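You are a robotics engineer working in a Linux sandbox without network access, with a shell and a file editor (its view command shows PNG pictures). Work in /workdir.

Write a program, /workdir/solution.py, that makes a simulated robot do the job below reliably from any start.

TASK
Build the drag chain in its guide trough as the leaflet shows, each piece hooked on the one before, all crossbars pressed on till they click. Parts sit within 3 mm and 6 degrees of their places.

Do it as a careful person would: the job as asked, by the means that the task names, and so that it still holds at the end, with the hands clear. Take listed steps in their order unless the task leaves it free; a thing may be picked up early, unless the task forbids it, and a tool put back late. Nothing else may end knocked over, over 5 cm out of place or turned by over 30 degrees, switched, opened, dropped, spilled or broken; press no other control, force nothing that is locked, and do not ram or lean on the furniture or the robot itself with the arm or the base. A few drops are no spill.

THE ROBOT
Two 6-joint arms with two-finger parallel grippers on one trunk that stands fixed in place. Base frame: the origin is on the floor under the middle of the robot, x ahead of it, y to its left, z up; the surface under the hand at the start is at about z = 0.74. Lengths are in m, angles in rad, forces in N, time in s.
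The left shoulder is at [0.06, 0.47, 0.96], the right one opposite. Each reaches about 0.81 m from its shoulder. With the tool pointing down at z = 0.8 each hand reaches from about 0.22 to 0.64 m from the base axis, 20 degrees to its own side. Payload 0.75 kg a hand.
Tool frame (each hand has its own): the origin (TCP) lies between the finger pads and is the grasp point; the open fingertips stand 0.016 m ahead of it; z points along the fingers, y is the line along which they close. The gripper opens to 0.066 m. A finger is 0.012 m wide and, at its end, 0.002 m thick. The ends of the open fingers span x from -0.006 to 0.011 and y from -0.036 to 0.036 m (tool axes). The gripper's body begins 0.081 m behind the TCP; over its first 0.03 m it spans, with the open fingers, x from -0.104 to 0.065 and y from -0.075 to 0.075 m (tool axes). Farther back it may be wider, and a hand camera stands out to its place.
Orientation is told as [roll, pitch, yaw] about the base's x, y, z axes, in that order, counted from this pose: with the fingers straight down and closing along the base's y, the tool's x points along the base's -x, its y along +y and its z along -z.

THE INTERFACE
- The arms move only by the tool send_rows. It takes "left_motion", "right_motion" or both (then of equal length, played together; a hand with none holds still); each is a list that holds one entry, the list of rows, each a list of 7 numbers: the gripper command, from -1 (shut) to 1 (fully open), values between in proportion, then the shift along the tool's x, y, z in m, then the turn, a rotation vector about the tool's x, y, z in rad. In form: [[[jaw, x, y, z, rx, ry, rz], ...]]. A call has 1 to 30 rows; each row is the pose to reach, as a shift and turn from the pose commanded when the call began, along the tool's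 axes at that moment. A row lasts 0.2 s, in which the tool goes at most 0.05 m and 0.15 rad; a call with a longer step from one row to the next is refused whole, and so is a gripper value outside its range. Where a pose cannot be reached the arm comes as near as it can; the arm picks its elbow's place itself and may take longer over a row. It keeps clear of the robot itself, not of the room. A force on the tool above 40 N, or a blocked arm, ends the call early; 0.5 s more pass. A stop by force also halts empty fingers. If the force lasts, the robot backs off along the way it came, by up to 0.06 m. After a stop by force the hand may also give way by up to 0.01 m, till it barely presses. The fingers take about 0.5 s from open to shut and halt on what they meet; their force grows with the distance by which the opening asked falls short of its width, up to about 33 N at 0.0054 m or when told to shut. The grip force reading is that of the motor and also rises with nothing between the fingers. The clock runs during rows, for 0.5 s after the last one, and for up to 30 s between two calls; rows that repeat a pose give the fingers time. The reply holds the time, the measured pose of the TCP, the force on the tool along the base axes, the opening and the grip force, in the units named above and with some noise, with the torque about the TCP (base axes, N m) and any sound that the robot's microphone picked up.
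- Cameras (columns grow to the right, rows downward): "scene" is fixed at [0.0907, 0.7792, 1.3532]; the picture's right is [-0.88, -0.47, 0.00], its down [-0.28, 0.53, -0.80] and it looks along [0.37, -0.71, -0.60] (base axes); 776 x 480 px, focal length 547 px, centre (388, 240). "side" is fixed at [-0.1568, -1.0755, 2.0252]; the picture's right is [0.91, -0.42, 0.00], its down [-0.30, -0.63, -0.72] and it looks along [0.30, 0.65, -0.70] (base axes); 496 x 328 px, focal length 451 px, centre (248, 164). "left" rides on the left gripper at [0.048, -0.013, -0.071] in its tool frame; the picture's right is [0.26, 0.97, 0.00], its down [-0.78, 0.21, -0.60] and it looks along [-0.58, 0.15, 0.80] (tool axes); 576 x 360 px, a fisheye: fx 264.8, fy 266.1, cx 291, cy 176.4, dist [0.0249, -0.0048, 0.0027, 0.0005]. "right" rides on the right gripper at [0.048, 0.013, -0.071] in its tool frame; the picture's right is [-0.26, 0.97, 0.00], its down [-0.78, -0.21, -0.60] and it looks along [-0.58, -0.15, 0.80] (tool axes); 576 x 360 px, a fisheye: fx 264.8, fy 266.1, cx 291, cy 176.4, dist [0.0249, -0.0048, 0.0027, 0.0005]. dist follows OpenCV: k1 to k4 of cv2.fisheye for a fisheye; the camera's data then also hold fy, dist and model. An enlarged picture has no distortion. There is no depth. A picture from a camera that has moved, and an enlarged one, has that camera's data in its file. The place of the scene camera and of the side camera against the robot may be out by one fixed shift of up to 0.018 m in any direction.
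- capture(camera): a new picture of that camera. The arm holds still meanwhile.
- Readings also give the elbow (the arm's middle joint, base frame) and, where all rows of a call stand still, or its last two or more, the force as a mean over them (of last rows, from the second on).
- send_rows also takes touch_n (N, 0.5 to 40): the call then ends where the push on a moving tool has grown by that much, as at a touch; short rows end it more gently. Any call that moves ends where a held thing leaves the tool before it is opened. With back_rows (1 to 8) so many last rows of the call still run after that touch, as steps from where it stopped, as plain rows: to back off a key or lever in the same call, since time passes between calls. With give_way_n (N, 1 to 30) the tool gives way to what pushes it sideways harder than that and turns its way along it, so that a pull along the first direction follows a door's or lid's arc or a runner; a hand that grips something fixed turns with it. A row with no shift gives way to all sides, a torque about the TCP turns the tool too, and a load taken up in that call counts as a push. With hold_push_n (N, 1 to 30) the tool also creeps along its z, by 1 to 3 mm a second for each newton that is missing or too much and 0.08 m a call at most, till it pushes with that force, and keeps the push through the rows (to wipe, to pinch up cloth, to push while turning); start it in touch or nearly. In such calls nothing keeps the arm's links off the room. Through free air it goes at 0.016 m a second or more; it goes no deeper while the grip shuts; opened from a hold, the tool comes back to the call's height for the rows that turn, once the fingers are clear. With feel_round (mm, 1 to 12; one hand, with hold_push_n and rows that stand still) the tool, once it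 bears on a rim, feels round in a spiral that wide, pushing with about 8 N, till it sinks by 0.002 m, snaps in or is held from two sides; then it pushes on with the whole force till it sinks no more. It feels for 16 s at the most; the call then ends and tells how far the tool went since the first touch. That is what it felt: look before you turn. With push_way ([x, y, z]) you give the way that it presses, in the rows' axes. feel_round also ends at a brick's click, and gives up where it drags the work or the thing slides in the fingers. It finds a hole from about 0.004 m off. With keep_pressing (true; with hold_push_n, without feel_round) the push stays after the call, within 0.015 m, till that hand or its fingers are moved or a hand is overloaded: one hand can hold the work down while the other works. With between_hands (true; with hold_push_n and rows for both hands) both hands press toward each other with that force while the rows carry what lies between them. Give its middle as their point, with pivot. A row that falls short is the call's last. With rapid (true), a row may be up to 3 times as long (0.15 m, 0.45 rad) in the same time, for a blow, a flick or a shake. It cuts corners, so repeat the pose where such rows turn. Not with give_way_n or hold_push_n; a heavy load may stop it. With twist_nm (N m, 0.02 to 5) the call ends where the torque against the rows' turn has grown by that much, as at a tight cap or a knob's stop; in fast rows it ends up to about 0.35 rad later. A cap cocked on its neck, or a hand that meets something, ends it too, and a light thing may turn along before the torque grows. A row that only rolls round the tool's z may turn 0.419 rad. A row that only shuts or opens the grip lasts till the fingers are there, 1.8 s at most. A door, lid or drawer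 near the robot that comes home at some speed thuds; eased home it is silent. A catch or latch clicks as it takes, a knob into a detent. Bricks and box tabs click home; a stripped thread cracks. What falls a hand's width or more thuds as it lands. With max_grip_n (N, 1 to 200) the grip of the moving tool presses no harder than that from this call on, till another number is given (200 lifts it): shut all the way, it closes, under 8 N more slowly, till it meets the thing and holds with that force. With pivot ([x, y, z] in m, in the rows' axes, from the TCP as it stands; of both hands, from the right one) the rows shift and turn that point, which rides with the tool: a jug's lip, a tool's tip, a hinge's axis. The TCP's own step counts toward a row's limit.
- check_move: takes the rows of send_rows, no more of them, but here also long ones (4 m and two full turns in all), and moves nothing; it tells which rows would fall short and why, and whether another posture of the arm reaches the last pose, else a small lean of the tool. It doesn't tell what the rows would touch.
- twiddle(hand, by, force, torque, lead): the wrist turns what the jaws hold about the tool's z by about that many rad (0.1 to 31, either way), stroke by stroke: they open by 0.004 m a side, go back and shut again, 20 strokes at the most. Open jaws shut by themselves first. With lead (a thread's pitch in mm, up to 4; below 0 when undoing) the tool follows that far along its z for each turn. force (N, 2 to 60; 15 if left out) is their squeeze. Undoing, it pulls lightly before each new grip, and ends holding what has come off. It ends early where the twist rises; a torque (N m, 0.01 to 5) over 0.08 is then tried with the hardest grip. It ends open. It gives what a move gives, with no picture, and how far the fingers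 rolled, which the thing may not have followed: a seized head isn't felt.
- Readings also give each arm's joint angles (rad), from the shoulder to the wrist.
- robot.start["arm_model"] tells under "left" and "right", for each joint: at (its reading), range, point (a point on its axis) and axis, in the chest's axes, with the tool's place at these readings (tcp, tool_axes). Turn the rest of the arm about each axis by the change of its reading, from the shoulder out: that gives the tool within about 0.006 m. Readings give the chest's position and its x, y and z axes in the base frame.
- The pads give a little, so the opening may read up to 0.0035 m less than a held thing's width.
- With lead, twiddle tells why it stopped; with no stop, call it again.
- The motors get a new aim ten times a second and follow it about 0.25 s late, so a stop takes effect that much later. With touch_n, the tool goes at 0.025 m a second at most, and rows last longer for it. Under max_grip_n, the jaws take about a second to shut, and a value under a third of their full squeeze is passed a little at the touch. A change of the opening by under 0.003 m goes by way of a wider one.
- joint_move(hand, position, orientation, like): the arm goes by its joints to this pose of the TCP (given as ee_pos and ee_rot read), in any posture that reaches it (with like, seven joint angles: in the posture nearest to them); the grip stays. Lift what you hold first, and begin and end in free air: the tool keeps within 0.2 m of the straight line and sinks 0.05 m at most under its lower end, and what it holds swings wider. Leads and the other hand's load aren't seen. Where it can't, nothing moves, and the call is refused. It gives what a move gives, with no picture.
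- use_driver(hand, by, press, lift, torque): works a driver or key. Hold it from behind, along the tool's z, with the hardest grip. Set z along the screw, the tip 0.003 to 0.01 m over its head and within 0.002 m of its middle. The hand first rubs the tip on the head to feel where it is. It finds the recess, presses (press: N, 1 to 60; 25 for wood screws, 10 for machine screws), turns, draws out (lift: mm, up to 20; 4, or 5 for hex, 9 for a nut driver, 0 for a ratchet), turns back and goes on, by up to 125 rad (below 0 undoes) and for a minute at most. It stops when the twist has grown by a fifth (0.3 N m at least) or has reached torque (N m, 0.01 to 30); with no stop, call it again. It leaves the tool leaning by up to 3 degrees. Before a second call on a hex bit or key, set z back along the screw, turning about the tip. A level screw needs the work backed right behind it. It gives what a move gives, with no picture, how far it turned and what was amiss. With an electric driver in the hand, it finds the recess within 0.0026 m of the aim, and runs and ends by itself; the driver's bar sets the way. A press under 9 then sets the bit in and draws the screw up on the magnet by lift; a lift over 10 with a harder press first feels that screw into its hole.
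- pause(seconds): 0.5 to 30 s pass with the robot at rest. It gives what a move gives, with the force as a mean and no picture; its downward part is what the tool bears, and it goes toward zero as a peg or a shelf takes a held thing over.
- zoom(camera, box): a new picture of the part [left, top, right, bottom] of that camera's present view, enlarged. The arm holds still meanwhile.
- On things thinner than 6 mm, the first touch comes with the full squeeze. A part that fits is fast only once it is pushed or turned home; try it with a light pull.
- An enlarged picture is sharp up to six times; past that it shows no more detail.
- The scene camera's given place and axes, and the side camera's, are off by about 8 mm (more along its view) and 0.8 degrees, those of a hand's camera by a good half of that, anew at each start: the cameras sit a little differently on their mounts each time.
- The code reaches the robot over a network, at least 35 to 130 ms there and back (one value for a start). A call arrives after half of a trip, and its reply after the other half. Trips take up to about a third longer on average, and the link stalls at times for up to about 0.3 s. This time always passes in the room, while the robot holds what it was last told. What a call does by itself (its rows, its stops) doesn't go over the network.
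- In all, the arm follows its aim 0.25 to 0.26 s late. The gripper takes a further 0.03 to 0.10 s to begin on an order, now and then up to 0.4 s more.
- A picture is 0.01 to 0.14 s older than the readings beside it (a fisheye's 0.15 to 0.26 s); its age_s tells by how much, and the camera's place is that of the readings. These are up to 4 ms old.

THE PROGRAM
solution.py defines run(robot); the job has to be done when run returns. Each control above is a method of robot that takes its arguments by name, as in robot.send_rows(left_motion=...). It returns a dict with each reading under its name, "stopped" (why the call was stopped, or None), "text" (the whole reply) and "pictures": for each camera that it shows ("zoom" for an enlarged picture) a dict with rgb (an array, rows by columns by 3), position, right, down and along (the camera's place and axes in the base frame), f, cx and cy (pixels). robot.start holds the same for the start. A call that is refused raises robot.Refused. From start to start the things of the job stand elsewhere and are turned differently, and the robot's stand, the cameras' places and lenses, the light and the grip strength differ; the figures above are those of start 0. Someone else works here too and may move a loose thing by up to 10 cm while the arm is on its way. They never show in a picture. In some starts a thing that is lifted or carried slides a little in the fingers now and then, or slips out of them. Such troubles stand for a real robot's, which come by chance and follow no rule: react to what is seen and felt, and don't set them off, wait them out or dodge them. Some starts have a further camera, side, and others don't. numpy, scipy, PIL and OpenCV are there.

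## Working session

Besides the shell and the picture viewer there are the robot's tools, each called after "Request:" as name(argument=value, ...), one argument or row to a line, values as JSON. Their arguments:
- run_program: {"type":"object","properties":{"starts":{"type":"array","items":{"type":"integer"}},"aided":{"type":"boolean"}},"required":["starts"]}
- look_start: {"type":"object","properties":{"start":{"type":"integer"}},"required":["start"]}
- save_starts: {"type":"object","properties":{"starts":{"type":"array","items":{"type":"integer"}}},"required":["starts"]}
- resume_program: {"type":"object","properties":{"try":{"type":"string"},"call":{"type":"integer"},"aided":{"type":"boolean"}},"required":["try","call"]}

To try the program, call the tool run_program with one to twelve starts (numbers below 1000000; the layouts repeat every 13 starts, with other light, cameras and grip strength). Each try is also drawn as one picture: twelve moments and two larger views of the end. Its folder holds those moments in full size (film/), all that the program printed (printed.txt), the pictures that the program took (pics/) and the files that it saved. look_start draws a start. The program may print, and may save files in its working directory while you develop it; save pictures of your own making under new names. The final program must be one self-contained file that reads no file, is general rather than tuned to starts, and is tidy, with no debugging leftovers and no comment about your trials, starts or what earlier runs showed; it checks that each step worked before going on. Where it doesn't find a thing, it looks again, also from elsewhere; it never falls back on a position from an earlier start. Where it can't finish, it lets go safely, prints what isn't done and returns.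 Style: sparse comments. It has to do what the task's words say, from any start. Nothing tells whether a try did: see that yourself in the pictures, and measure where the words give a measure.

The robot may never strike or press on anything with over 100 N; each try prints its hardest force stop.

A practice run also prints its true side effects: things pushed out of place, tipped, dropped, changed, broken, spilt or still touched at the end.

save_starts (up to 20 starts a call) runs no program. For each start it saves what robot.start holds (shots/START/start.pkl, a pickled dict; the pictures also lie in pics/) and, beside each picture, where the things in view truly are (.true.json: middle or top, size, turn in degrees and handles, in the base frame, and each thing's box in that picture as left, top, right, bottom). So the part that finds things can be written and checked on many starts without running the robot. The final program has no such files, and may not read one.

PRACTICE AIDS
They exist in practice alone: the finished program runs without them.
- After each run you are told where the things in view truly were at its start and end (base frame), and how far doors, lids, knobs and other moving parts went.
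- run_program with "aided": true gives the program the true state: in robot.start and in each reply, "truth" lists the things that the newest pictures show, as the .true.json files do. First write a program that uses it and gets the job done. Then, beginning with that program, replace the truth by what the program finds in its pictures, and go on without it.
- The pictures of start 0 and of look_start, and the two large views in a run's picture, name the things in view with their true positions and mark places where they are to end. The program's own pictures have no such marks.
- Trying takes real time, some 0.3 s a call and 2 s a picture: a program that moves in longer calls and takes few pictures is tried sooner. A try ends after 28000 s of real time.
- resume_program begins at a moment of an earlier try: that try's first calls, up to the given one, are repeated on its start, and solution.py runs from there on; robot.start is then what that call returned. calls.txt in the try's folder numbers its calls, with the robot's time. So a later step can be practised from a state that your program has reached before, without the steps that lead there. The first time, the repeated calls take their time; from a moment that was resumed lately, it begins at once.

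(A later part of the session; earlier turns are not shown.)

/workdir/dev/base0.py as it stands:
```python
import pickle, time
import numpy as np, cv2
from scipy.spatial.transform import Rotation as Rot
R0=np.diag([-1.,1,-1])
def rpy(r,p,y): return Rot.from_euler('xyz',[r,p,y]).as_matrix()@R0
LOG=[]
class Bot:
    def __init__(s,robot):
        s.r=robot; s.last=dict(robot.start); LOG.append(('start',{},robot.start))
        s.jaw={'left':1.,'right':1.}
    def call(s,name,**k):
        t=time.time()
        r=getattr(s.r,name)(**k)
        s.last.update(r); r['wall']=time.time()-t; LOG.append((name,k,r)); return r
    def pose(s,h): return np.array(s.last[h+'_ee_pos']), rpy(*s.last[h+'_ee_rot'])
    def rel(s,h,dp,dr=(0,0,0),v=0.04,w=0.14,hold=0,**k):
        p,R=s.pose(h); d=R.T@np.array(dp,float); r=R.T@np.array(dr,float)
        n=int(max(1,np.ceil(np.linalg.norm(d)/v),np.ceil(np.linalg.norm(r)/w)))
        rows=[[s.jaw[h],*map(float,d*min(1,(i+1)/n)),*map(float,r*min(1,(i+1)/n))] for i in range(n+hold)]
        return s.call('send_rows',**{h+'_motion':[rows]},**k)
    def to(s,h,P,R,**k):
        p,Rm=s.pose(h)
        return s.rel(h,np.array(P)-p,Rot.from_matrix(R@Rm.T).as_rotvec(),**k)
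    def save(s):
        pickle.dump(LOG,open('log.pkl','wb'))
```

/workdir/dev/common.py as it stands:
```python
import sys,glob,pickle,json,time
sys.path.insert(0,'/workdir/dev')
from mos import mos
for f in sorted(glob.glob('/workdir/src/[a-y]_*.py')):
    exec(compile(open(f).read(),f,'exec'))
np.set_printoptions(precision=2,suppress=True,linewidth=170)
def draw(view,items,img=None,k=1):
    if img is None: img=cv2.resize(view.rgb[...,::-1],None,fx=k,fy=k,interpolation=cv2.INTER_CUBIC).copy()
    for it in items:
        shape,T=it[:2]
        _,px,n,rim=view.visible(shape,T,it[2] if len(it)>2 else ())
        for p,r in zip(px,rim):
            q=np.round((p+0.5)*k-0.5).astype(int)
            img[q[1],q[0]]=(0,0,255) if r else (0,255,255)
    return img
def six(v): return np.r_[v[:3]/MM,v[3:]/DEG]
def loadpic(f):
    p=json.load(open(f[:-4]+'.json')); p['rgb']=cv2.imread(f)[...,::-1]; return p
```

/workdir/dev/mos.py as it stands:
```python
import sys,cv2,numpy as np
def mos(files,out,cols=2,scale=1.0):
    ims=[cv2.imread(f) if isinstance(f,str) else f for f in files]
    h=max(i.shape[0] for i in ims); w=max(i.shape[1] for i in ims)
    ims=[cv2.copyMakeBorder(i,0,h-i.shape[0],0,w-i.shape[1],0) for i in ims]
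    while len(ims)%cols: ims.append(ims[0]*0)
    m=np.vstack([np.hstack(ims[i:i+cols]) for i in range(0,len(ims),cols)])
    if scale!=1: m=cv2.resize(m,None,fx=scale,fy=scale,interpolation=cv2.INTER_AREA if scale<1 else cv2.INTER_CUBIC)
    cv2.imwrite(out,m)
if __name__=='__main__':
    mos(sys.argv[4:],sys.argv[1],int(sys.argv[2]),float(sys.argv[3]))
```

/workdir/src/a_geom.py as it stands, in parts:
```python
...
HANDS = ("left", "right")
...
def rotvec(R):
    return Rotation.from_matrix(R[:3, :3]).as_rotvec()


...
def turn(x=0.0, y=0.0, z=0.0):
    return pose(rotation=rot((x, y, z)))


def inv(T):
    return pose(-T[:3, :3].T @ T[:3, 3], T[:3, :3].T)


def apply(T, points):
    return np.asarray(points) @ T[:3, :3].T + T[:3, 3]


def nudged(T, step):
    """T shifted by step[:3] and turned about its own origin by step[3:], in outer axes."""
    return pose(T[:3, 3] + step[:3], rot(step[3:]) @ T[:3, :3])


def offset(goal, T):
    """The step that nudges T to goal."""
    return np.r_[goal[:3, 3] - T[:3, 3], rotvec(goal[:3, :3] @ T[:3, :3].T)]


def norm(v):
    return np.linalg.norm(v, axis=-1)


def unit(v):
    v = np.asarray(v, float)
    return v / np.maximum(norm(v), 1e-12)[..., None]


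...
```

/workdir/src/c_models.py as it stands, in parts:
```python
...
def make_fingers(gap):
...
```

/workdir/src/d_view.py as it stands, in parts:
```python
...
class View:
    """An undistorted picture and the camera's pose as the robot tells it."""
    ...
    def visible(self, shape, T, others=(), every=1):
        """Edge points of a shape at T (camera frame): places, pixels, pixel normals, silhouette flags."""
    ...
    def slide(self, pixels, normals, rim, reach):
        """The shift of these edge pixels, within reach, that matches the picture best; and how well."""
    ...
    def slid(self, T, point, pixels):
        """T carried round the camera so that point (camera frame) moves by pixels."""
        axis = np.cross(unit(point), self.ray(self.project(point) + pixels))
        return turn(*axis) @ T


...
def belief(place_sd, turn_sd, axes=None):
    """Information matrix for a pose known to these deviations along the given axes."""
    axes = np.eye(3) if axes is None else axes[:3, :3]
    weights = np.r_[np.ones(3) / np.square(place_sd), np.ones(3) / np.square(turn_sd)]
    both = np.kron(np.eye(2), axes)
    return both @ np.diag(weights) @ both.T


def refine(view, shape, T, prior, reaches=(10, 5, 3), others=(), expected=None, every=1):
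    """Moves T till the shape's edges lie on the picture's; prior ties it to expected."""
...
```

View /workdir/pics/a.png

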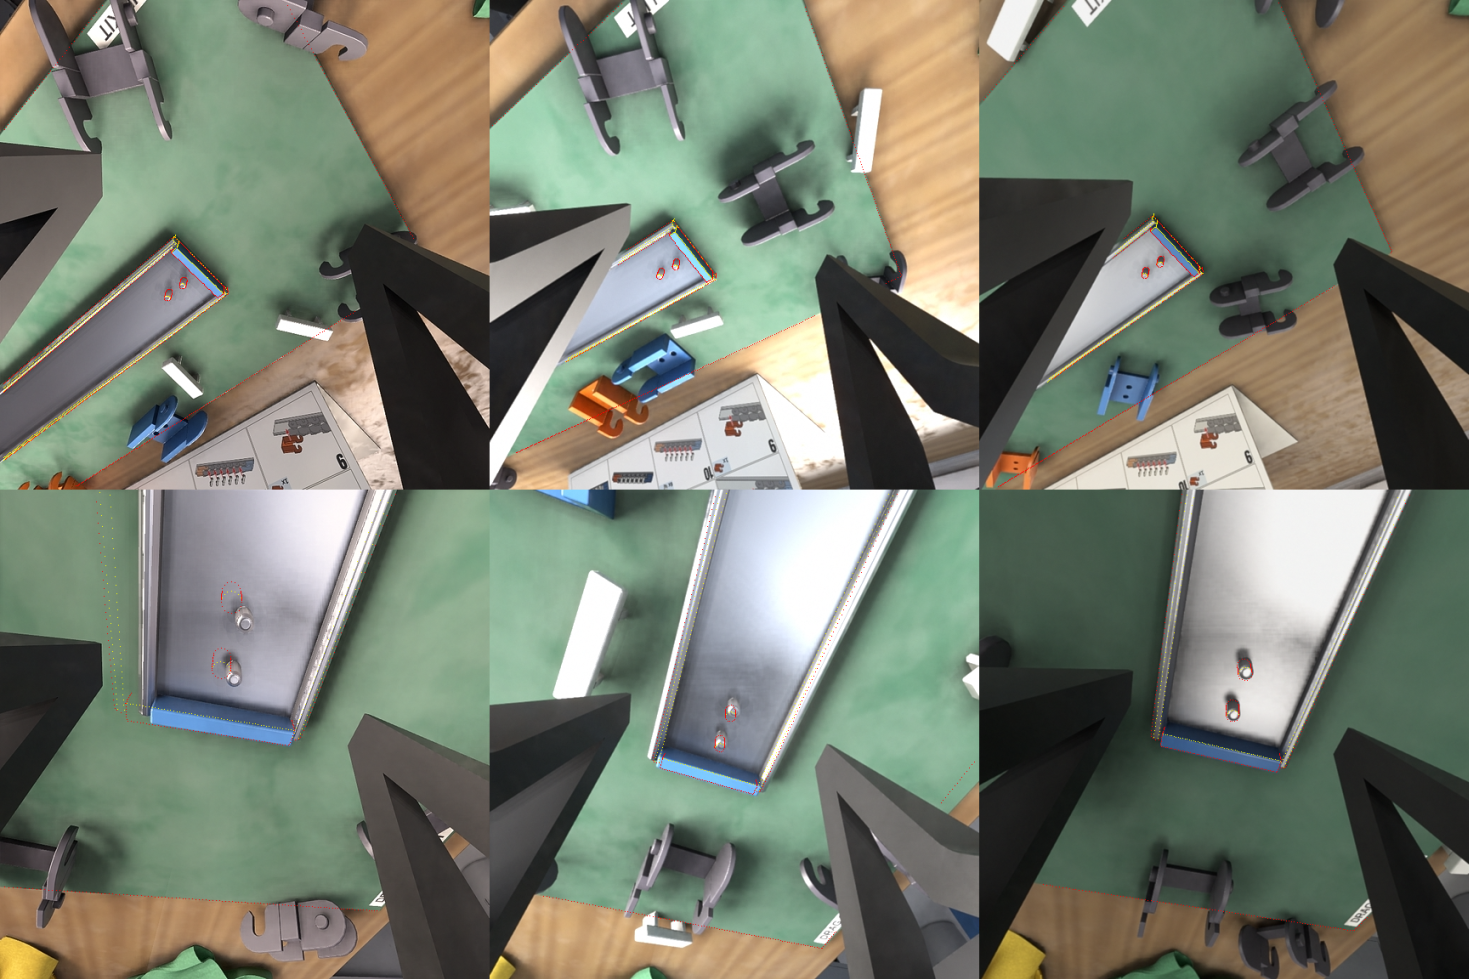

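```bash
cd /workdir && rm pics/a.png; cat > src/e_kin.py <<'EOF'
# ---------------------------------------------------------------- kinematics

JOINTS = [0, 1, 3, 4, 5, 6]
TOOL_DOWN = np.diag([-1.0, 1.0, -1.0])


class Chain:
    """One arm's joints, in the base frame."""

    def __init__(self, model, chest):
        self.at = np.array(model["at"])[JOINTS]
        self.low, self.high = np.array(model["range"])[JOINTS].T
        self.points = apply(chest, np.array(model["point"])[JOINTS])
        self.axes = unit(np.array(model["axis"])[JOINTS] @ chest[:3, :3].T)
        self.tool = chest @ pose(model["tcp"], Rotation.from_matrix(np.array(model["tool_axes"]).T).as_matrix())
        self.shoulder = self.points[1]
        self.wrist = apply(inv(self.tool), self.points[4])
        self.span = norm(self.points[2] - self.shoulder) + norm(self.points[4] - self.points[2])

    def forward(self, q):
        """The tool's pose and its Jacobian."""
        T, points, axes = np.eye(4), [], []
        for point, axis, angle in zip(self.points, self.axes, q - self.at):
            points.append(apply(T, point))
            axes.append(T[:3, :3] @ axis)
            R = rot(axis * angle)
            T = T @ pose(point - R @ point, R)
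        T = T @ self.tool
        return T, np.c_[np.cross(axes, T[:3, 3] - points), axes].T

    def slack(self, T):
        """How much farther the wrist could stretch."""
        return self.span - norm(apply(T, self.wrist) - self.shoulder)

    def solve(self, T, q):
        for _ in range(30):
            reached, J = self.forward(q)
            miss = offset(T, reached)
            if norm(miss) < 1e-5:
                break
            step = np.linalg.solve(J.T @ J + 1e-6 * np.eye(6), J.T @ miss)
            q = q + step * min(1, 0.5 / np.abs(step).max())
        return q


EOF
cat > dev/field.py <<'EOF'
exec(open('/workdir/dev/common.py').read())
from base0 import rpy
M=pickle.load(open('dev/mounts.pkl','rb')); F=make_fingers(0.066); ims=[]; out={}
KN={'blue anchor bracket':'anchor','orange end bracket':'end','loose chain link':'link','white crossbar':'bar'}
class Group:
    def __init__(s,items): s.items=items
    def outline(s,eye,every=1):
        R=[]
        for sh,T in s.items:
            p,o,r=sh.outline(apply(inv(T),eye),every*(1 if sh is KIT else 2)); 
            if sh is KIT:
                k=(np.abs(p[:,1])>0.04)|(p[:,0]<-0.22)|(np.abs(p[:,1])<0.02)|(np.arange(len(p))%4==0); p,o,r=p[k],o[k],r[k]
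            R.append((apply(T,p),o@T[:3,:3].T,r))
        return [np.concatenate(x) for x in zip(*R)]
def basis(ch,q):
    T,J=ch.forward(q); R=T[:3,:3]
    return np.c_[J*0.04,np.diag([.015]*3+[.02]*3),np.kron(np.diag([.002,.005]),R)]
for run in (3,6,9):
    L=pickle.load(open(f'runs/006_start{run}/log.pkl','rb')); last={}; st=L[0][2]
    ch=Chain(st['arm_model']['left'],pose(st['chest position'],np.array(st['chest axes']).T))
    tr=[t for t in st['truth'] if t['name']=='guide trough'][0]['centre']; K=pose([tr[0],tr[1],0.75])@turn(z=-np.pi/2)
    G=Group([(KIT,K)]+[(SHAPES[KN[t['name']]],pose(t['centre'])@turn(z=t['yaw']*DEG)@pose(-SHAPES[KN[t['name']]].middle)) for t in st['truth'] if t['name'] in KN and t['tilt']==0])
    m=M[(run,'left')]; O=[]; rec=[]
    for n,k,r in L:
        last.update(r)
        if n=='send_rows' and 'left_motion' in k: rec.append(dict(rows=k['left_motion'][0],**{a:b for a,b in r.items() if a.startswith('left')}))
        if r.get('tag') in('field','step'):
            v=View(r['pictures']['zoom']); v.blockers=[(F,m,0.001)]; Tr=pose(last['left_ee_pos'],rpy(*last['left_ee_rot'])); q=np.array(last['left_joint angles'])[JOINTS]
            rec[-1].update(read=Tr,tag=r['tag'],q=q); O.append((v,Tr,q,rec[-1]))
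    e0={3:[4,9,2,3,3.3,-2],6:[0,-4,5,-3.5,1,3.7],9:[2,1,3,.6,.1,.35]}[run]*np.array([MM]*3+[DEG]*3); x=None
    for it in range(3):
        H=np.eye(18); g=np.zeros(18)
        for i,(v,Tr,q,rc) in enumerate(O):
            if it<2 and i>21: break
            B=basis(ch,q); e=e0 if x is None else B@x; W=nudged(Tr,e); G2=Group([(s,pose(-W[:3,3])@T) for s,T in G.items])
            T=m@inv(W)@pose(W[:3,3])
            if it<2:
                pts,px,nn,rim=v.visible(G2,T,every=2); d,sc=v.slide(px,nn,rim,30); T=v.slid(T,np.median(pts,0),d)
            ft=refine(v,G2,T,belief(0.01,0.03),(14,10,8,5,3,3))
            Tt=pose(W[:3,3])@inv(ft.T)@m; e=offset(Tt,Tr); rc.update(true=Tt,e=e,score=ft.score)
            if i<22:
                Wt=belief(0.0015,0.005)/(1+norm((e-(e0 if x is None else B@x))/np.array([.008]*3+[.03]*3))**4); H+=B.T@Wt@B; g+=B.T@Wt@e
        x=np.linalg.solve(H,g)
    print(run,'joint',x[:6]*0.04/DEG,'world',six(x[6:12]*([.015]*3+[.02]*3)),'tool',six(x[12:]*([.002]*3+[.005]*3)))
    for i,(v,Tr,q,rc) in enumerate(O):
        if (i<20 and i%2) or (run==6 and i>=20): print(i,Tr[:3,3]/MM,six(rc['e']),six(rc['e']-basis(ch,q)@x),round(rc['score'],2),six(offset(ch.forward(q)[0],Tr))[:3])
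    out[run]=(dict((a,b) for a,b in st.items() if a!='pictures'),rec)
pickle.dump(out,open('dev/field.pkl','wb'))
EOF
time python3 dev/field.py
```

```text
3 joint [ 0.13  0.6   0.18  0.29  3.55 -1.69] world [14.18  2.64  6.71 -0.01 -0.15 -0.29] tool [-1.23 -0.33  0.63 -0.03  0.    0.03]
1 [527.6 214.3 922.7] [ 2.77  5.3   2.82  1.75  3.38 -1.58] [ 1.5  -1.61  3.03 -0.39 -0.46 -0.05] 0.67 [ 0.53 -0.46  0.93]
3 [394.9 290.7 905.8] [-0.19  5.    1.05  1.29  3.75 -2.27] [-0.8  -0.4  -1.03 -0.09 -0.04  0.01] 0.62 [-0.43  0.18 -0.46]
5 [426.6 331.4 943.3] [ 2.06  5.44  1.32  1.51  4.24 -1.77] [ 0.29 -0.07  0.02 -0.07  0.23 -0.06] 0.6 [ 0.44 -0.25  0.53]
7 [421.5 178.4 932.7] [ 4.46 10.26 -0.27  3.06  3.16 -1.43] [ 0.03  0.17 -0.62 -0.   -0.08 -0.04] 0.64 [ 0.16  0.13 -0.19]
9 [516.4 105.4 918.7] [ -0.89  22.35 -11.41   1.65   2.09  -5.71] [ -4.29  14.03 -10.66  -0.51  -1.07  -2.89] 0.19 [-0.24 -0.65  0.19]
11 [389.  169.1 935.8] [ 5.4  11.28 -2.59  3.43  2.84 -1.52] [-0.13 -0.2  -1.01  0.06 -0.    0.02] 0.62 [-0.25 -0.46 -0.03]
13 [481.4  93.7 945.9] [ 4.03 11.29 -1.83  3.02  3.12 -1.64] [-0.62  0.48 -0.22 -0.05 -0.09 -0.05] 0.6 [0.5  0.22 0.16]
15 [435.8 221.5 946.4] [ 3.7   9.06  3.12  1.71  3.99 -1.95] [ 0.76 -0.13  0.22 -0.17  0.18  0.09] 0.59 [0.29 0.01 0.09]
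17 [494.6 247.6 934.6] [ 1.42  8.28 -1.81  1.76  3.68 -2.16] [-0.33  0.5   0.19 -0.1  -0.04 -0.02] 0.62 [-0.12  0.09 -0.52]
19 [533.4 127.1 933.5] [14.   16.11 -1.97  1.42  7.31 -0.74] [12.04  6.88 -0.75 -0.53  4.08  2.14] 0.2 [ 0.1   0.23 -0.22]
6 joint [-0.43 -1.19  1.15  2.39 -2.02  2.88] world [-1.09  1.7  -2.11 -0.37  0.92  0.88] tool [-1.71 -0.3  -0.93 -0.1  -0.23 -0.05]
1 [392.4  24.2 852.2] [-8.47 -0.11 -1.02 -4.41 -1.57  3.79] [-8.74  7.   -5.03 -1.36 -2.54 -0.26] 0.31 [ 0.01 -0.26  0.33]
3 [343.8 144.9 902.4] [-1.91 -5.39  3.59 -3.3   1.13  5.45] [ 0.45 -0.86  0.76 -0.01  0.11  0.08] 0.55 [ 0.2  -0.01 -0.09]
5 [380.4 185.9 940. ] [-2.26 -4.65  1.74 -3.54  0.53  4.76] [ 0.44 -0.09  0.9   0.06  0.01  0.05] 0.58 [-0.   -0.04 -0.43]
7 [365.4  34.2 919.8] [-2.74 -3.37  0.82 -3.6   1.08  3.96] [-0.94  1.01 -1.2   0.07 -0.12 -0.  ] 0.6 [-0.38  0.02 -0.36]
9 [412.  -13.8 928.7] [-0.97 -4.45  4.69 -3.22  1.46  3.7 ] [-1.36  0.97 -1.07  0.3  -0.08  0.02] 0.6 [-0.32 -0.23 -0.14]
11 [339.4  19.9 920.7] [-2.63 -1.98  3.9  -3.8   1.96  4.42] [-0.37 -0.12  0.61 -0.09 -0.02  0.01] 0.58 [0.32 0.01 0.22]
13 [372.9 -37.2 893.3] [-0.34 -5.02  4.3  -3.33  1.79  3.66] [-0.49 -0.52 -0.37  0.07  0.14  0.09] 0.59 [ 0.18 -0.05  0.17]
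15 [385.6  72.4 961. ] [-1.02 -1.98  2.86 -2.84  1.38  4.12] [ 0.03  0.41 -0.48 -0.02  0.24 -0.02] 0.59 [-0.28 -0.39 -0.34]
17 [443.1  99.3 931.1] [-1.29 -0.89  3.52 -3.62  1.39  4.69] [ 0.56  0.12 -0.53  0.02 -0.07  0.07] 0.59 [-0.13 -0.09 -0.75]
19 [479.6  45.3 904.6] [ 6.   -6.45 22.57 -5.02 -0.58  3.78] [ 5.51 -3.56 15.79 -2.04 -2.26 -0.28] 0.62 [-0.23  0.01 -0.24]
20 [435.1  73.5 821.2] [-1.41 -1.26  2.9  -3.13  1.29  5.11] [-0.59  0.78 -1.54  0.07  0.03  0.08] 0.6 [ 0.02 -0.35  0.14]
21 [436.3  71.8 824.4] [-1.29 -1.09  2.87 -3.16  1.26  5.08] [-0.46  0.94 -1.61  0.05 -0.02  0.08] 0.6 [ 0.23 -0.14  0.08]
22 [438.4  69.8 828.6] [-1.52 -1.11  2.81 -3.21  1.27  4.96] [-0.69  0.92 -1.72  0.03 -0.03 -0.01] 0.59 [-0.01 -0.11 -0.11]
23 [441.2  68.9 832.5] [-1.55 -1.19  3.14 -3.24  1.36  4.9 ] [-0.73  0.83 -1.42  0.02  0.05 -0.04] 0.59 [0.07 0.16 0.03]
24 [444.4  68.6 835.8] [-1.59 -1.16  3.1  -3.3   1.27  4.87] [-0.78  0.85 -1.5  -0.03 -0.05 -0.04] 0.59 [0.01 0.39 0.22]
25 [445.6  68.2 837.2] [-1.52 -1.42  3.27 -3.25  1.29  4.93] [-0.72  0.59 -1.35  0.04 -0.04  0.03] 0.59 [-0.21 -0.23  0.04]
26 [445.6  68.3 837.1] [-1.53 -1.52  3.28 -3.25  1.28  4.81] [-0.73  0.5  -1.35  0.04 -0.05 -0.09] 0.59 [-0.21 -0.33  0.14]
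27 [444.7  68.9 835. ] [-1.46 -1.12  3.05 -3.34  1.3   4.86] [-0.66  0.9  -1.55 -0.06 -0.02 -0.05] 0.59 [-0.19 -0.02 -0.08]
28 [443.1  70.4 831.8] [-1.54 -1.45  3.15 -3.3   1.21  4.96] [-0.75  0.57 -1.43 -0.04 -0.1   0.02] 0.59 [ 0.21 -0.27 -0.07]
29 [440.9  69.3 830.7] [-1.43 -1.17  2.98 -3.2   1.28  4.96] [-0.61  0.84 -1.58  0.05 -0.03  0.01] 0.59 [-0.13  0.29  0.1 ]
30 [438.4  70.2 827.2] [-1.43 -1.24  3.1  -3.23  1.28  5.02] [-0.61  0.78 -1.42  0.   -0.02  0.05] 0.6 [0.14 0.14 0.15]
31 [436.4  70.6 825.2] [-1.54 -1.23  2.97 -3.16  1.27  5.05] [-0.71  0.79 -1.52  0.06 -0.03  0.05] 0.59 [-0.3  -0.08 -0.17]
32 [436.4  70.5 825.6] [-1.54 -1.2   2.89 -3.19  1.31  5.05] [-0.7   0.82 -1.61  0.03  0.01  0.05] 0.6 [-0.09 -0.2  -0.28]
33 [436.3  70.5 826.1] [-1.41 -1.19  2.73 -3.21  1.28  5.04] [-0.57  0.82 -1.77  0.01 -0.02  0.05] 0.59 [-0.01 -0.18  0.03]
34 [435.9  73.4 824.5] [-1.51 -1.34  2.78 -3.14  1.36  5.04] [-0.67  0.66 -1.69  0.08  0.08  0.02] 0.6 [ 0.07 -0.36 -0.18]
35 [435.4  74.5 823.9] [-1.5  -1.22  3.11 -3.11  1.27  5.03] [-0.65  0.76 -1.34  0.1  -0.01  0.01] 0.59 [-0.25 -0.59  0.58]
36 [436.   76.9 824. ] [-1.39 -1.45  3.03 -3.17  1.35  5.02] [-0.56  0.52 -1.39  0.03  0.1  -0.02] 0.59 [ 0.22  0.63 -1.02]
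37 [436.1  79.  824.4] [-1.6  -1.37  2.84 -3.21  1.33  5.02] [-0.75  0.55 -1.57 -0.    0.08 -0.03] 0.6 [-0.17 -0.38  0.07]
38 [436.1  79.  824.8] [-1.61 -1.44  2.77 -3.22  1.3   5.01] [-0.76  0.48 -1.65 -0.01  0.05 -0.04] 0.59 [-0.17 -0.38 -0.33]
39 [436.2  78.7 826. ] [-1.52 -1.35  2.92 -3.2   1.33  5.  ] [-0.66  0.58 -1.49  0.01  0.08 -0.04] 0.59 [-0.13 -0.23 -0.4 ]
40 [436.9  75.4 830.1] [-1.39 -1.27  2.79 -3.13  1.29  5.03] [-0.51  0.65 -1.67  0.1   0.01  0.02] 0.59 [-0.09 -0.06 -0.51]
41 [437.4  74.  831.8] [-1.47 -1.37  2.99 -3.16  1.28  5.03] [-0.58  0.55 -1.48  0.08 -0.02  0.04] 0.59 [ 0.28  0.42 -0.21]
42 [438.3  70.7 836.1] [-1.25 -1.35  3.18 -3.29  1.34  5.01] [-0.35  0.55 -1.35 -0.02 -0.    0.05] 0.6 [ 0.24 -0.36  0.41]
43 [438.6  68.5 837.4] [-1.53 -1.3   3.09 -3.28  1.38  4.99] [-0.62  0.61 -1.47  0.    0.03  0.06] 0.6 [0.78 0.15 0.65]
44 [438.7  68.4 837.3] [-1.58 -1.36  3.09 -3.31  1.35  4.98] [-0.67  0.55 -1.48 -0.03 -0.01  0.05] 0.59 [-0.13 -0.51  0.75]
45 [438.5  68.5 837. ] [-1.46 -1.31  3.09 -3.28  1.39  4.99] [-0.54  0.61 -1.45 -0.01  0.04  0.05] 0.59 [-0.32 -0.19  0.46]
46 [437.8  69.1 837.3] [-1.48 -1.26  2.72 -3.23  1.34  5.  ] [-0.55  0.68 -1.81  0.03 -0.01  0.06] 0.59 [-0.17 -0.21  0.14]
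47 [437.3  69.7 837.3] [-1.51 -1.29  2.84 -3.27  1.34  5.01] [-0.57  0.66 -1.65 -0.02  0.01  0.07] 0.59 [-0.35 -0.08  0.11]
48 [437.   70.  837.5] [-1.51 -1.35  2.85 -3.18  1.42  5.01] [-0.57  0.61 -1.65  0.07  0.09  0.07] 0.59 [ 0.07 -0.51  0.48]
49 [436.3  70.7 837.7] [-1.58 -1.34  3.01 -3.24  1.39  5.  ] [-0.62  0.64 -1.44 -0.    0.08  0.06] 0.59 [-0.19 -0.19  0.25]
50 [436.4  70.6 838. ] [-1.56 -1.42  3.06 -3.16  1.36  4.99] [-0.6   0.56 -1.4   0.08  0.04  0.05] 0.59 [-0.29 -0.09 -0.05]
51 [436.4  70.6 838.3] [-1.33 -1.64  2.98 -3.22  1.31  5.  ] [-0.37  0.34 -1.47  0.03 -0.01  0.06] 0.58 [-0.1  -0.3  -0.06]
52 [437.3  69.6 838.5] [-1.46 -1.44  2.9  -3.18  1.44  4.98] [-0.52  0.52 -1.59  0.07  0.1   0.05] 0.59 [-0.17 -0.17 -0.23]
53 [438.   68.6 838.5] [-1.32 -1.37  2.86 -3.24  1.35  4.97] [-0.4   0.56 -1.68  0.03  0.    0.03] 0.59 [ 0.08 -0.19 -0.19]
54 [439.   67.9 838.2] [-1.59 -1.45  2.96 -3.21  1.4   4.96] [-0.68  0.45 -1.62  0.07  0.04  0.03] 0.6 [-0.15 -0.3  -0.13]
55 [439.1  67.8 837.8] [-1.55 -1.47  2.98 -3.26  1.37  4.97] [-0.64  0.43 -1.6   0.03  0.01  0.03] 0.59 [-0.12 -0.34  0.27]
56 [438.9  67.6 837.4] [-1.46 -1.19  3.11 -3.22  1.39  4.96] [-0.55  0.71 -1.47  0.06  0.03  0.03] 0.59 [ 0.08 -0.14  0.67]
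9 joint [ 0.12  0.29 -0.44 -0.7   0.42  0.48] world [-0.78 -0.75  0.17 -0.02 -0.2   0.06] tool [-1.14 -0.03 -0.89 -0.1   0.02 -0.01]
1 [524.4 217.7 912.3] [ 0.03 -1.32  0.59  0.76 -0.59  0.36] [ 0.12 -0.34 -0.28  0.04 -0.04 -0.03] 0.61 [-0.47  0.05 -0.21]
3 [391.2 296.5 905.1] [ 0.16 -0.96  0.53  0.79 -0.28  0.16] [-0.7  -0.1  -0.56  0.06  0.01  0.08] 0.58 [-0.59 -0.34  0.  ]
5 [432.8 334.1 945. ] [ 0.93 -1.24  1.33  0.83 -0.31  0.28] [-0.37 -0.61 -0.05  0.06  0.02  0.05] 0.55 [0.22 0.43 0.26]
7 [420.7 178.6 932.7] [ 1.07 -0.86  0.32  0.67 -0.76  0.34] [-0.57  0.04 -1.1  -0.04 -0.18  0.02] 0.61 [-0.5   0.02 -0.11]
9 [516.  107.2 915.4] [-0.86  3.29 -0.82  0.46 -0.92  0.3 ] [-1.49  2.72 -0.62 -0.4  -0.6  -0.18] 0.55 [ 0.02  0.27 -0.06]
11 [388.  171.  934.4] [ 1.45  0.32  1.32  0.51 -0.31  0.18] [-0.21  0.5  -0.13 -0.11  0.11 -0.05] 0.56 [-0.32  0.12 -0.33]
13 [482.8  93.  942.7] [ 1.12  0.41  0.94  0.65 -0.66  0.57] [ 0.27 -0.41 -0.11  0.   -0.2   0.05] 0.58 [-0.07  0.33  0.27]
15 [434.8 222.1 943.8] [ 0.71  1.52  2.03  0.65 -0.44  0.26] [-0.43  0.34  0.97 -0.15 -0.12 -0.03] 0.59 [-0.09  0.51 -0.38]
17 [496.1 249.2 934.9] [-0.31  1.61  1.16  0.47 -0.21  0.16] [-0.57  0.32  0.48 -0.14 -0.09 -0.05] 0.57 [-0.17  0.02  0.38]
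19 [532.  126.1 929.5] [-1.12  1.27 -1.32  0.89  0.06  0.66] [-0.28 -0.58 -0.99  0.18  0.25  0.16] 0.59 [-0.2  -0.03 -0.08]
real	0m33.307s
user	1m4.675s
sys	0m0.547s
```

```bash
cd /workdir && cat > dev/fric.py <<'EOF'
exec(open('/workdir/dev/common.py').read())
from base0 import rpy
np.set_printoptions(precision=1)
D=pickle.load(open('dev/field.pkl','rb'))
for run in (6,9,3):
    st,rec=D[run]
    ch=Chain(st['arm_model']['left'],pose(st['chest position'],np.array(st['chest axes']).T))
    C=pose(st['left_ee_pos'],rpy(*st['left_ee_rot'])); q=qc=ch.at
    print(run,st['left_ee_rot'],ch.span)
    for i,r in enumerate(rec):
        w=r['rows'][-1]; C=C@pose(w[1:4],rot(w[4:])); qc2=ch.solve(C,qc); q2=ch.solve(pose(r['left_ee_pos'],rpy(*r['left_ee_rot'])),q)
        J=ch.forward(q2)[1]; tau=J.T@np.r_[r['left_wrist_force'],r['left_ft_torque']]
        if (run==6 and i<52) or i in(8,9,10,11,12,13): print(i,(qc2-qc)*1e3,(q2-q)*1e3,'lag',(qc2-q2)*1e3,np.round(tau[:3],1))
        q,qc=q2,qc2
EOF
python3 dev/fric.py | tr -s ' '
```

```text
6 [0.016, 0.007, -0.005] 0.6058491437822231
0 [-114.5 46.2 259.6 2.6 -325.5 -112.4] [-114.8 40.5 247.3 1.4 -314.4 -108.4] lag [ 0.2 5.7 12.3 1.2 -11.1 -4. ] [ 0.2 -0.1 -0.2]
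1 [ -80.1 253.4 14.7 161.2 -130.5 -145.4] [ -79.6 248.7 37.1 164.5 -141.9 -146. ] lag [ -0.3 10.4 -10.1 -2.1 0.3 -3.3] [-0. 0.2 0.8]
2 [0. 0. 0. 0. 0. 0.] [-0.4 0.2 -0.3 2.2 -0.7 -1.1] lag [ 0.2 10.2 -9.8 -4.2 1. -2.2] [ 0.2 -0.2 0.2]
3 [0. 0. 0. 0. 0. 0.] [ 0.5 0.7 -0.9 0.8 -0.6 0.3] lag [-0.4 9.5 -8.9 -5. 1.6 -2.5] [ 0.1 -0.1 0.4]
4 [0. 0. 0. 0. 0. 0.] [-0.2 0.6 -1.2 0.4 0.2 -7.1] lag [-0.2 8.9 -7.8 -5.4 1.4 4.6] [0.4 0.3 0.9]
5 [0. 0. 0. 0. 0. 0.] [-0.7 -0.1 0.7 -0.1 -3.3 -0.8] lag [ 0.6 9. -8.4 -5.3 4.7 5.3] [-0.1 0.1 0.5]
6 [ 63.6 390.1 -826.2 -159. 536.3 -1754.2] [ 27.7 545.2 -1086.5 -62.9 652. -889.5] lag [ 36.5 -146.1 251.9 -101.4 -111. -859.3] [-0. -0.3 -0.1]
7 [ -67.4 -109.9 0. -48.8 -156.6 -738. ] [ -0.6 -13.3 -22.7 -22.3 13.3 -64.9] lag [ -30.3 -242.8 274.6 -127.9 -280.9 -1532.4] [-0.1 0.2 0.3]
8 [ 187.3 -144.4 0. 31.5 166.1 -238. ] [ -0.1 32.1 -67.2 -2.6 34.3 -5.2] lag [ 157.1 -419.3 341.8 -93.9 -149.1 -1765.2] [-0.3 0.2 0.3]
9 [-214.8 5. 0. 131.3 73.4 -427.8] [ -87.7 535.3 -1425.8 90.2 688.1 -185.8] lag [ 30. -949.6 1767.6 -52.8 -763.9 -2007.2] [-0.1 -0.1 0.4]
10 [ 127.1 -190.9 0. 81. 16.7 388.7] [ 303. -658.2 1393.1 -215.1 -739.8 319.6] lag [ -145.9 -482.3 374.5 243.3 -7.3 -1938.1] [ 0.2 -1. -0.5]
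11 [-117.4 127. 0. -78. -141.9 43.2] [ -354. 538.8 -1291.2 -142.8 810.3 -277.2] lag [ 90.7 -894.1 1665.7 308. -959.5 -1617.7] [ 0.2 -0.1 0.4]
12 [223.5 -14.8 0. 44. -33.4 452. ] [ 154.3 -461.7 1274.8 95.1 -880.4 480.8] lag [ 160. -447.2 390.9 256.9 -112.5 -1646.5] [-0. -0.3 0. ]
13 [-113.8 -73.9 0. 25.7 1. 131.9] [ 107.2 255.1 -640.9 -136.1 458.9 205.9] lag [ -61. -776.2 1031.8 418.7 -570.4 -1720.4] [-0.1 0.1 0.1]
14 [ 85.5 13.2 0. 56.6 196.7 261.5] [ -83.9 -302.1 609.8 231.5 -450.3 233.4] lag [ 108.4 -460.9 422. 243.9 76.5 -1692.4] [0.3 0.2 0.3]
15 [119.3 30.7 0. -69.6 141.3 288.8] [ -0.4 -12.6 18.1 1.8 -20.2 -0.5] lag [ 228.2 -417.6 404. 172.5 238.1 -1403.1] [-0.2 -0.3 -0.4]
16 [ 32.1 8.3 0. 60.3 4.9 430.2] [ -0.1 -32.5 59.9 5.3 -30.8 12.8] lag [ 260.4 -376.8 344.1 227.4 273.7 -985.7] [ 0.5 -0.6 -0.2]
17 [-55.3 -73.4 0. 39.4 -84.3 641. ] [ 132.2 488.5 -1023.2 -206.2 483.9 596.2] lag [ 72.9 -938.7 1367.3 473. -294.5 -940.9] [ 0.2 -0.1 0.2]
18 [168. 76.2 0. -94.3 18.6 307.9] [ -18.5 -421.7 999.2 90.7 -483.7 254.9] lag [ 259.4 -440.9 368.1 287.9 207.8 -887.9] [ 0.1 -0.1 0. ]
19 [ 10.2 -2.9 0. -52.5 -28.4 218.1] [ -1.8 15.4 -12.9 1.4 16.6 -0.2] lag [ 271.4 -459.2 381.1 234. 162.8 -669.6] [-0.2 -0.1 0.1]
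20 [-246.6 79.9 0. -63.9 189.4 125.6] [-359.5 463.7 -976.3 121.3 726. 131.9] lag [ 384.3 -843. 1357.4 48.8 -373.8 -675.8] [0. 0.4 0.3]
21 [ 83.7 -83.3 0. 15.6 97.7 282.6] [ 173. -323.9 434.3 53.6 -142.4 388.4] lag [ 295. -602.5 923.1 10.8 -133.7 -781.7] [0.3 0.5 0.3]
22 [ 42. 72.4 0. 19.1 -112.8 246.9] [ -22.2 -198.1 528.4 -22.8 -362.4 75.5] lag [ 359.2 -331.9 394.7 52.7 116. -610.2] [ 0.2 -0.4 -0. ]
23 [ -84.8 -24.1 0. 70.8 -235.2 264.7] [ -64.2 434.3 -956.3 -83.2 242.5 181. ] lag [ 338.5 -790.4 1351. 206.7 -361.8 -526.6] [-0.3 0. 0.2]
24 [-115.1 126.3 0. 84.4 79.9 56.1] [-264.3 148.1 -79.3 357.3 25.6 167. ] lag [ 487.7 -812.2 1430.3 -66.1 -307.4 -637.5] [ 0.1 -0.7 -0.3]
25 [234.8 -68.9 0. -35.1 37.6 362.6] [ 206. -539.6 1053.8 -104.9 -491.6 131.1] lag [ 516.5 -341.5 376.5 3.7 221.8 -406. ] [ 0.1 -0.5 -0.1]
26 [ 81.9 24.8 0. -83.1 -82.9 -48.2] [ 92.2 589.7 -894.6 -216. 368. -163.5] lag [ 506.2 -906.4 1271. 136.7 -229.1 -290.7] [-0.4 0.8 0.4]
27 [ 2.7 -9.8 0. 0.8 -20.1 -11.8] [ -0.4 -50.4 50.2 0.3 -32.3 -6.5] lag [ 509.4 -865.8 1220.9 137.2 -217. -296. ] [0.2 0.8 0.4]
28 [-0.9 0.6 0. 0.2 -4.9 -2.4] [ 0.6 -10.5 10. -0.2 -5.1 -1.5] lag [ 507.9 -854.7 1210.8 137.6 -216.7 -296.9] [0.5 1. 0.4]
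29 [-1.1 1.1 0. -0.2 -1.5 -1.4] [ -0.2 -14.9 15.6 -0.2 -7.7 -1.3] lag [ 507. -838.6 1195.2 137.6 -210.5 -297.1] [-0.1 -0.1 -0.1]
30 [-1.1 1.2 0. -0.3 -1. -1.4] [ -2.2 -12.7 12.1 -1. -7.2 -2.7] lag [ 508.1 -824.7 1183.1 138.3 -204.3 -295.7] [0.2 1.1 0.4]
31 [-1.1 1.2 0. -0.3 -0.9 -1.4] [ -4.1 -13. 15.1 0.8 -7.1 -3.6] lag [ 511.1 -810.6 1168. 137.2 -198. -293.5] [-0.2 0.5 0.1]
32 [-1.1 1.2 0. -0.3 -0.9 -1.4] [-1.3 -4.8 4.9 0.8 -3.7 -2.8] lag [ 511.3 -804.7 1163.1 136. -195.3 -292. ] [-0.1 0.5 0.1]
33 [ 1. -1. 0. 0.3 0.8 1.2] [-0.1 0.5 -0.7 -0.1 0.2 1.9] lag [ 512.4 -806.2 1163.8 136.4 -194.6 -292.7] [ 0.3 -0.3 -0.1]
34 [ 1.1 -1.2 0. 0.3 0.9 1.4] [ 0.9 5.6 -4. -1.6 2.7 0. ] lag [ 512.6 -813. 1167.8 138.3 -196.4 -291.4] [ 0.4 -0.7 -0.3]
35 [ 1.1 -1.2 0. 0.3 0.9 1.4] [ -0.1 11.9 -13.1 1. 6.2 -1.6] lag [ 513.8 -826. 1180.9 137.6 -201.7 -288.3] [ 0. -0.3 -0.1]
36 [ 1.1 -1.2 0. 0.3 0.9 1.4] [ 4. 4.7 -5.8 0.7 1.8 4.4] lag [ 510.9 -831.9 1186.7 137.2 -202.6 -291.3] [ 0.3 -0.7 -0.2]
37 [ 1.1 -1.2 0. 0.3 0.9 1.4] [ 2.4 12. -12.2 -0.7 6.5 2. ] lag [ 509.6 -845.1 1198.9 138.2 -208.3 -291.9] [-0.4 -0.2 0.1]
38 [ 1.1 -1.2 0. 0.3 0.9 1.4] [ 1.9 8. -9.4 0.9 4.9 2.3] lag [ 508.9 -854.3 1208.3 137.6 -212.3 -292.8] [ 0. -0.3 0. ]
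39 [-1. 1. 0. -0.3 -0.8 -1.3] [ 0.4 -0.7 -0.1 -0.9 0.1 -0. ] lag [ 507.5 -852.6 1208.4 138.1 -213.3 -294. ] [0.3 0.5 0.3]
40 [-1.9 -0.1 0. 0. 0.5 -1.8] [ 0.1 -0.9 -0.1 -0. 1. 0.1] lag [ 505.4 -851.8 1208.5 138.1 -213.7 -296. ] [0.4 0.3 0.3]
41 [-2. -0.1 0. 0. 0.6 -1.8] [ -3.1 11.2 -17.7 0.1 7.9 -1.1] lag [ 506.6 -863.1 1226.2 138.1 -221.1 -296.7] [-0.5 0.1 0.2]
42 [-2. -0.1 0. 0. 0.6 -1.9] [-1.3 4.4 -7.2 1.7 4.1 -0.3] lag [ 505.8 -867.7 1233.4 136.4 -224.6 -298.2] [-0.2 -0.4 -0. ]
43 [-2. -0.1 0. 0. 0.6 -1.9] [ -3.3 5.4 -11.9 -1.6 5.2 -4.2] lag [ 507.2 -873.2 1245.3 138.1 -229.1 -295.9] [-0.2 -0.1 0.2]
44 [-2. -0.1 0. 0. 0.6 -1.9] [ -2.8 4.1 -10.4 0.1 6.3 -2.8] lag [ 508. -877.4 1255.7 138. -234.9 -295. ] [-0.1 -0.6 -0.1]
45 [ 1.8 0.1 0. -0. -0.4 1.6] [ 0. -0.9 0.4 0. 0.6 0. ] lag [ 509.8 -876.4 1255.4 138. -235.8 -293.4] [-0.3 0.2 0.1]
46 [ 2. 0.1 0. -0. -0.6 1.8] [ 0.3 -3.7 3.2 -0. 0.5 0.3] lag [ 511.5 -872.6 1252.2 138. -236.9 -291.8] [0.1 0.7 0.3]
47 [ 2. 0.1 0. -0. -0.6 1.9] [ 2.8 -13.4 12.6 1.4 -7.7 1.7] lag [ 510.7 -859.1 1239.6 136.5 -229.8 -291.6] [-0. 0.6 0.2]
48 [ 2. 0.2 0. -0. -0.6 1.9] [ 1.1 -6.6 7.6 -0.1 -3.8 1.1] lag [ 511.5 -852.3 1232. 136.6 -226.6 -290.9] [-0.1 0.4 0.1]
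49 [ 2. 0.2 0. -0. -0.6 1.9] [ 3.3 -16.1 17.8 -1.1 -8.1 2.8] lag [ 510.2 -836. 1214.2 137.7 -219.1 -291.8] [0.3 0.4 0.1]
50 [ 2. 0.2 0. -0. -0.6 1.9] [ 2.4 -7.4 11. -0.2 -6.4 2.3] lag [ 509.8 -828.4 1203.1 137.9 -213.3 -292.3] [-0.2 0.2 -0.1]
51 [-1.8 -0.2 0. 0. 0.4 -1.6] [-0. -0.3 1. -0. -0.7 -0. ] lag [ 508.1 -828.3 1202.1 137.9 -212.2 -293.9] [-0.1 -0.3 -0.1]
9 [0.009, 0.009, -0.002] 0.6058913859624462
8 [ 188.1 509.9 -1000. 230.8 606.6 413.6] [ 79.2 341.1 -730.9 58. 421.4 101.7] lag [ 110.4 145.5 -270.4 165.8 189.1 313. ] [ 0.4 -0. 0.2]
9 [ -34.4 452.4 -1094.9 378.2 479.5 670.5] [-196.4 -871.4 1624.9 188.2 -804.5 139.1] lag [ 272.5 1469.3 -2990.2 355.8 1473.2 844.4] [ 0.1 -0. -1. ]
10 [ 310.5 -439.8 1000. -372.7 -527.4 151.4] [ 504.4 368. -652. -156.2 252.1 746.6] lag [ 78.6 661.5 -1338.2 139.3 693.7 249.2] [-0.3 0.2 0.9]
11 [-372.3 313.1 -872.1 29.6 616.4 -115.8] [-551.3 -371.2 511.4 -21.5 -141.9 -320.6] lag [ 257.7 1345.8 -2721.7 190.5 1452. 454. ] [ 0.4 -0.2 -1.1]
12 [ 163.5 -285. 1000. -60. -756.4 282.1] [ 286.2 503.2 -588. -3.3 61.7 464.4] lag [ 134.9 557.6 -1133.6 133.8 633.8 271.6] [-0.1 -0.1 0.8]
13 [ 84.2 -69.7 -128.3 -95.5 202.3 251.5] [ 75. -294.9 324.2 -87. -28.5 311.8] lag [ 144.1 782.8 -1586.1 125.3 864.6 211.4] [ 0.2 0.1 -1. ]
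3 [0.009, 0.012, -0.002] 0.6058696618400099
8 [ 186.7 529.4 -1000. 228. 620.6 412.8] [ 82.1 338.9 -694.6 62.8 412.9 114.7] lag [ 107.8 162.2 -295.1 158.9 204.1 302.4] [0.2 0.3 0.3]
9 [ -41.2 460.8 -1109.3 381.1 497.7 663.8] [-192.6 -845.6 1581.3 184.6 -793.7 133.9] lag [ 259.3 1468.5 -2985.8 355.4 1495.5 832.3] [-0.5 -0. -0.6]
10 [ 315. -436.6 1000. -367.6 -519.4 151.4] [ 488.9 350.6 -628.2 -161.5 265.3 730.4] lag [ 85.4 681.3 -1357.6 149.3 710.9 253.3] [-0.3 0.9 1.7]
11 [-370.2 323.6 -889.2 26.2 619.3 -111.4] [-531.2 -372. 522.6 -21.1 -152.9 -304.4] lag [ 246.3 1376.9 -2769.3 196.6 1483.1 446.2] [-0.2 0. -1. ]
12 [ 153.6 -282.8 1000. -63.5 -761. 273.7] [ 267.1 513.7 -608.9 -2.7 63.2 456. ] lag [ 132.8 580.4 -1160.4 135.9 658.9 264. ] [0.1 0.6 1.3]
13 [ 88.1 -60.8 -150.4 -93.5 218.4 248.8] [ 82.1 -288.7 314.9 -90.6 -14.8 313.2] lag [ 138.7 808.4 -1625.7 133. 892.2 199.6] [ 0.4 -0.3 -1.2]
```

```bash
cd /workdir && rm -f runs/006*/log.pkl.bak; cat src/a_geom.py src/e_kin.py dev/base0.py > solution.py; cat >> solution.py <<'EOF'
def run(robot):
    b=Bot(robot); st=robot.start; rng=np.random.default_rng(0); rec=[]
    ch={h:Chain(st['arm_model'][h],pose(st['chest position'],np.array(st['chest axes']).T)) for h in HANDS}
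    C={h:pose(*b.pose(h)) for h in HANDS}; qm={h:ch[h].at for h in HANDS}
    def play(Q,tag,**kw):
        k={}
        for h in HANDS:
            Ts=[ch[h].forward(q)[0] for q in Q[h]]; D=[inv(C[h])@T for T in Ts]; C[h]=Ts[-1]
            k[h+'_motion']=[[[1.0,*map(float,d[:3,3]),*map(float,rotvec(d))] for d in D]]
        r=b.call('send_rows',**k,**kw)
        for h in HANDS: qm[h]=ch[h].solve(pose(*b.pose(h)),np.array(r[h+'_joint angles'])[JOINTS])
        rec.append((tag,{h:(Q[h][-1],qm[h],np.array(r[h+'_joint angles'])[JOINTS],ch[h].forward(qm[h])[1],np.r_[r[h+'_wrist_force'],r[h+'_ft_torque']]) for h in HANDS},r['time_s']))
    q0={h:ch[h].solve(pose([0.47,0.2*s,0.85],rpy(0,0,1.57*s)),ch[h].at) for h,s in zip(HANDS,(1,-1))}
    def rel(ds,tag): play({h:[q0[h]+d for d in ds] for h in HANDS},tag)
    try:
        play({h:list(np.linspace(ch[h].at,q0[h],16))+[q0[h]]*2 for h in HANDS},'go')
        for a in list(range(0,33,8))+list(range(28,-33,-4))+list(range(-28,9,4)): rel([a*1e-3*np.ones(6)]*2,'tri')
        for i in range(2): rel([8e-3*np.ones(6)]*10,'wait')
        for amp,n,rep in ((0.03,12,1),(0.02,12,2),(0.03,26,1)):
            for i in range(6):
                d=rng.choice([-1,1],6)*0.025
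                rel([d*0.5,d,d],'off')
                rel([d*0]+[np.array([1,1,-1,1,1,1])*amp*(1-j/n)*(-1)**j*np.array([.5,1,1,.6,.6,.6]) for j in range(n) for _ in range(rep)]+[d*0]*2,f'dith{n}_{rep}')
    finally:
        pickle.dump(rec,open('rec.pkl','wb'))
EOF
cat > dev/fric.py <<'EOF'
import pickle,sys,glob,numpy as np
np.set_printoptions(precision=1,suppress=True,linewidth=200)
for n,f in enumerate(sorted(glob.glob(sys.argv[1]+'*/rec.pkl'))):
    rec=pickle.load(open(f,'rb'))
    for h in('left','right'):
        tri=[r[1][h] for r in rec if r[0] in('tri','wait')]; lag=np.array([(t[0]-t[1])*1e3 for t in tri]); tau=np.array([t[3].T@t[4] for t in tri])
        if n==1 and h=='left':
            for t,l,ta in list(zip(tri,lag,tau))[3:]: print(int(round((t[0]-tri[0][0])[0]*1e3)),l,(t[2]-t[1])*1e3,ta[:3])
        up=lag[[4,29,30]].mean(0); dn=lag[16:21].mean(0)
        print(f[5:-8],h,'half',(up-dn)/2,'mid',(up+dn)/2,'sd',lag[16:21].std(0))
        print('     ',*[(tag,np.array([(r[1][h][0]-r[1][h][1])*1e3 for r in rec if r[0]==tag]).std(0)) [1] for tag in('dith12_1','dith12_2','dith26_1')], np.array([(r[1][h][0]-r[1][h][1])*1e3 for r in rec if r[0]=='dith26_1']).mean(0))
EOF
```

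```text
(no output)
```

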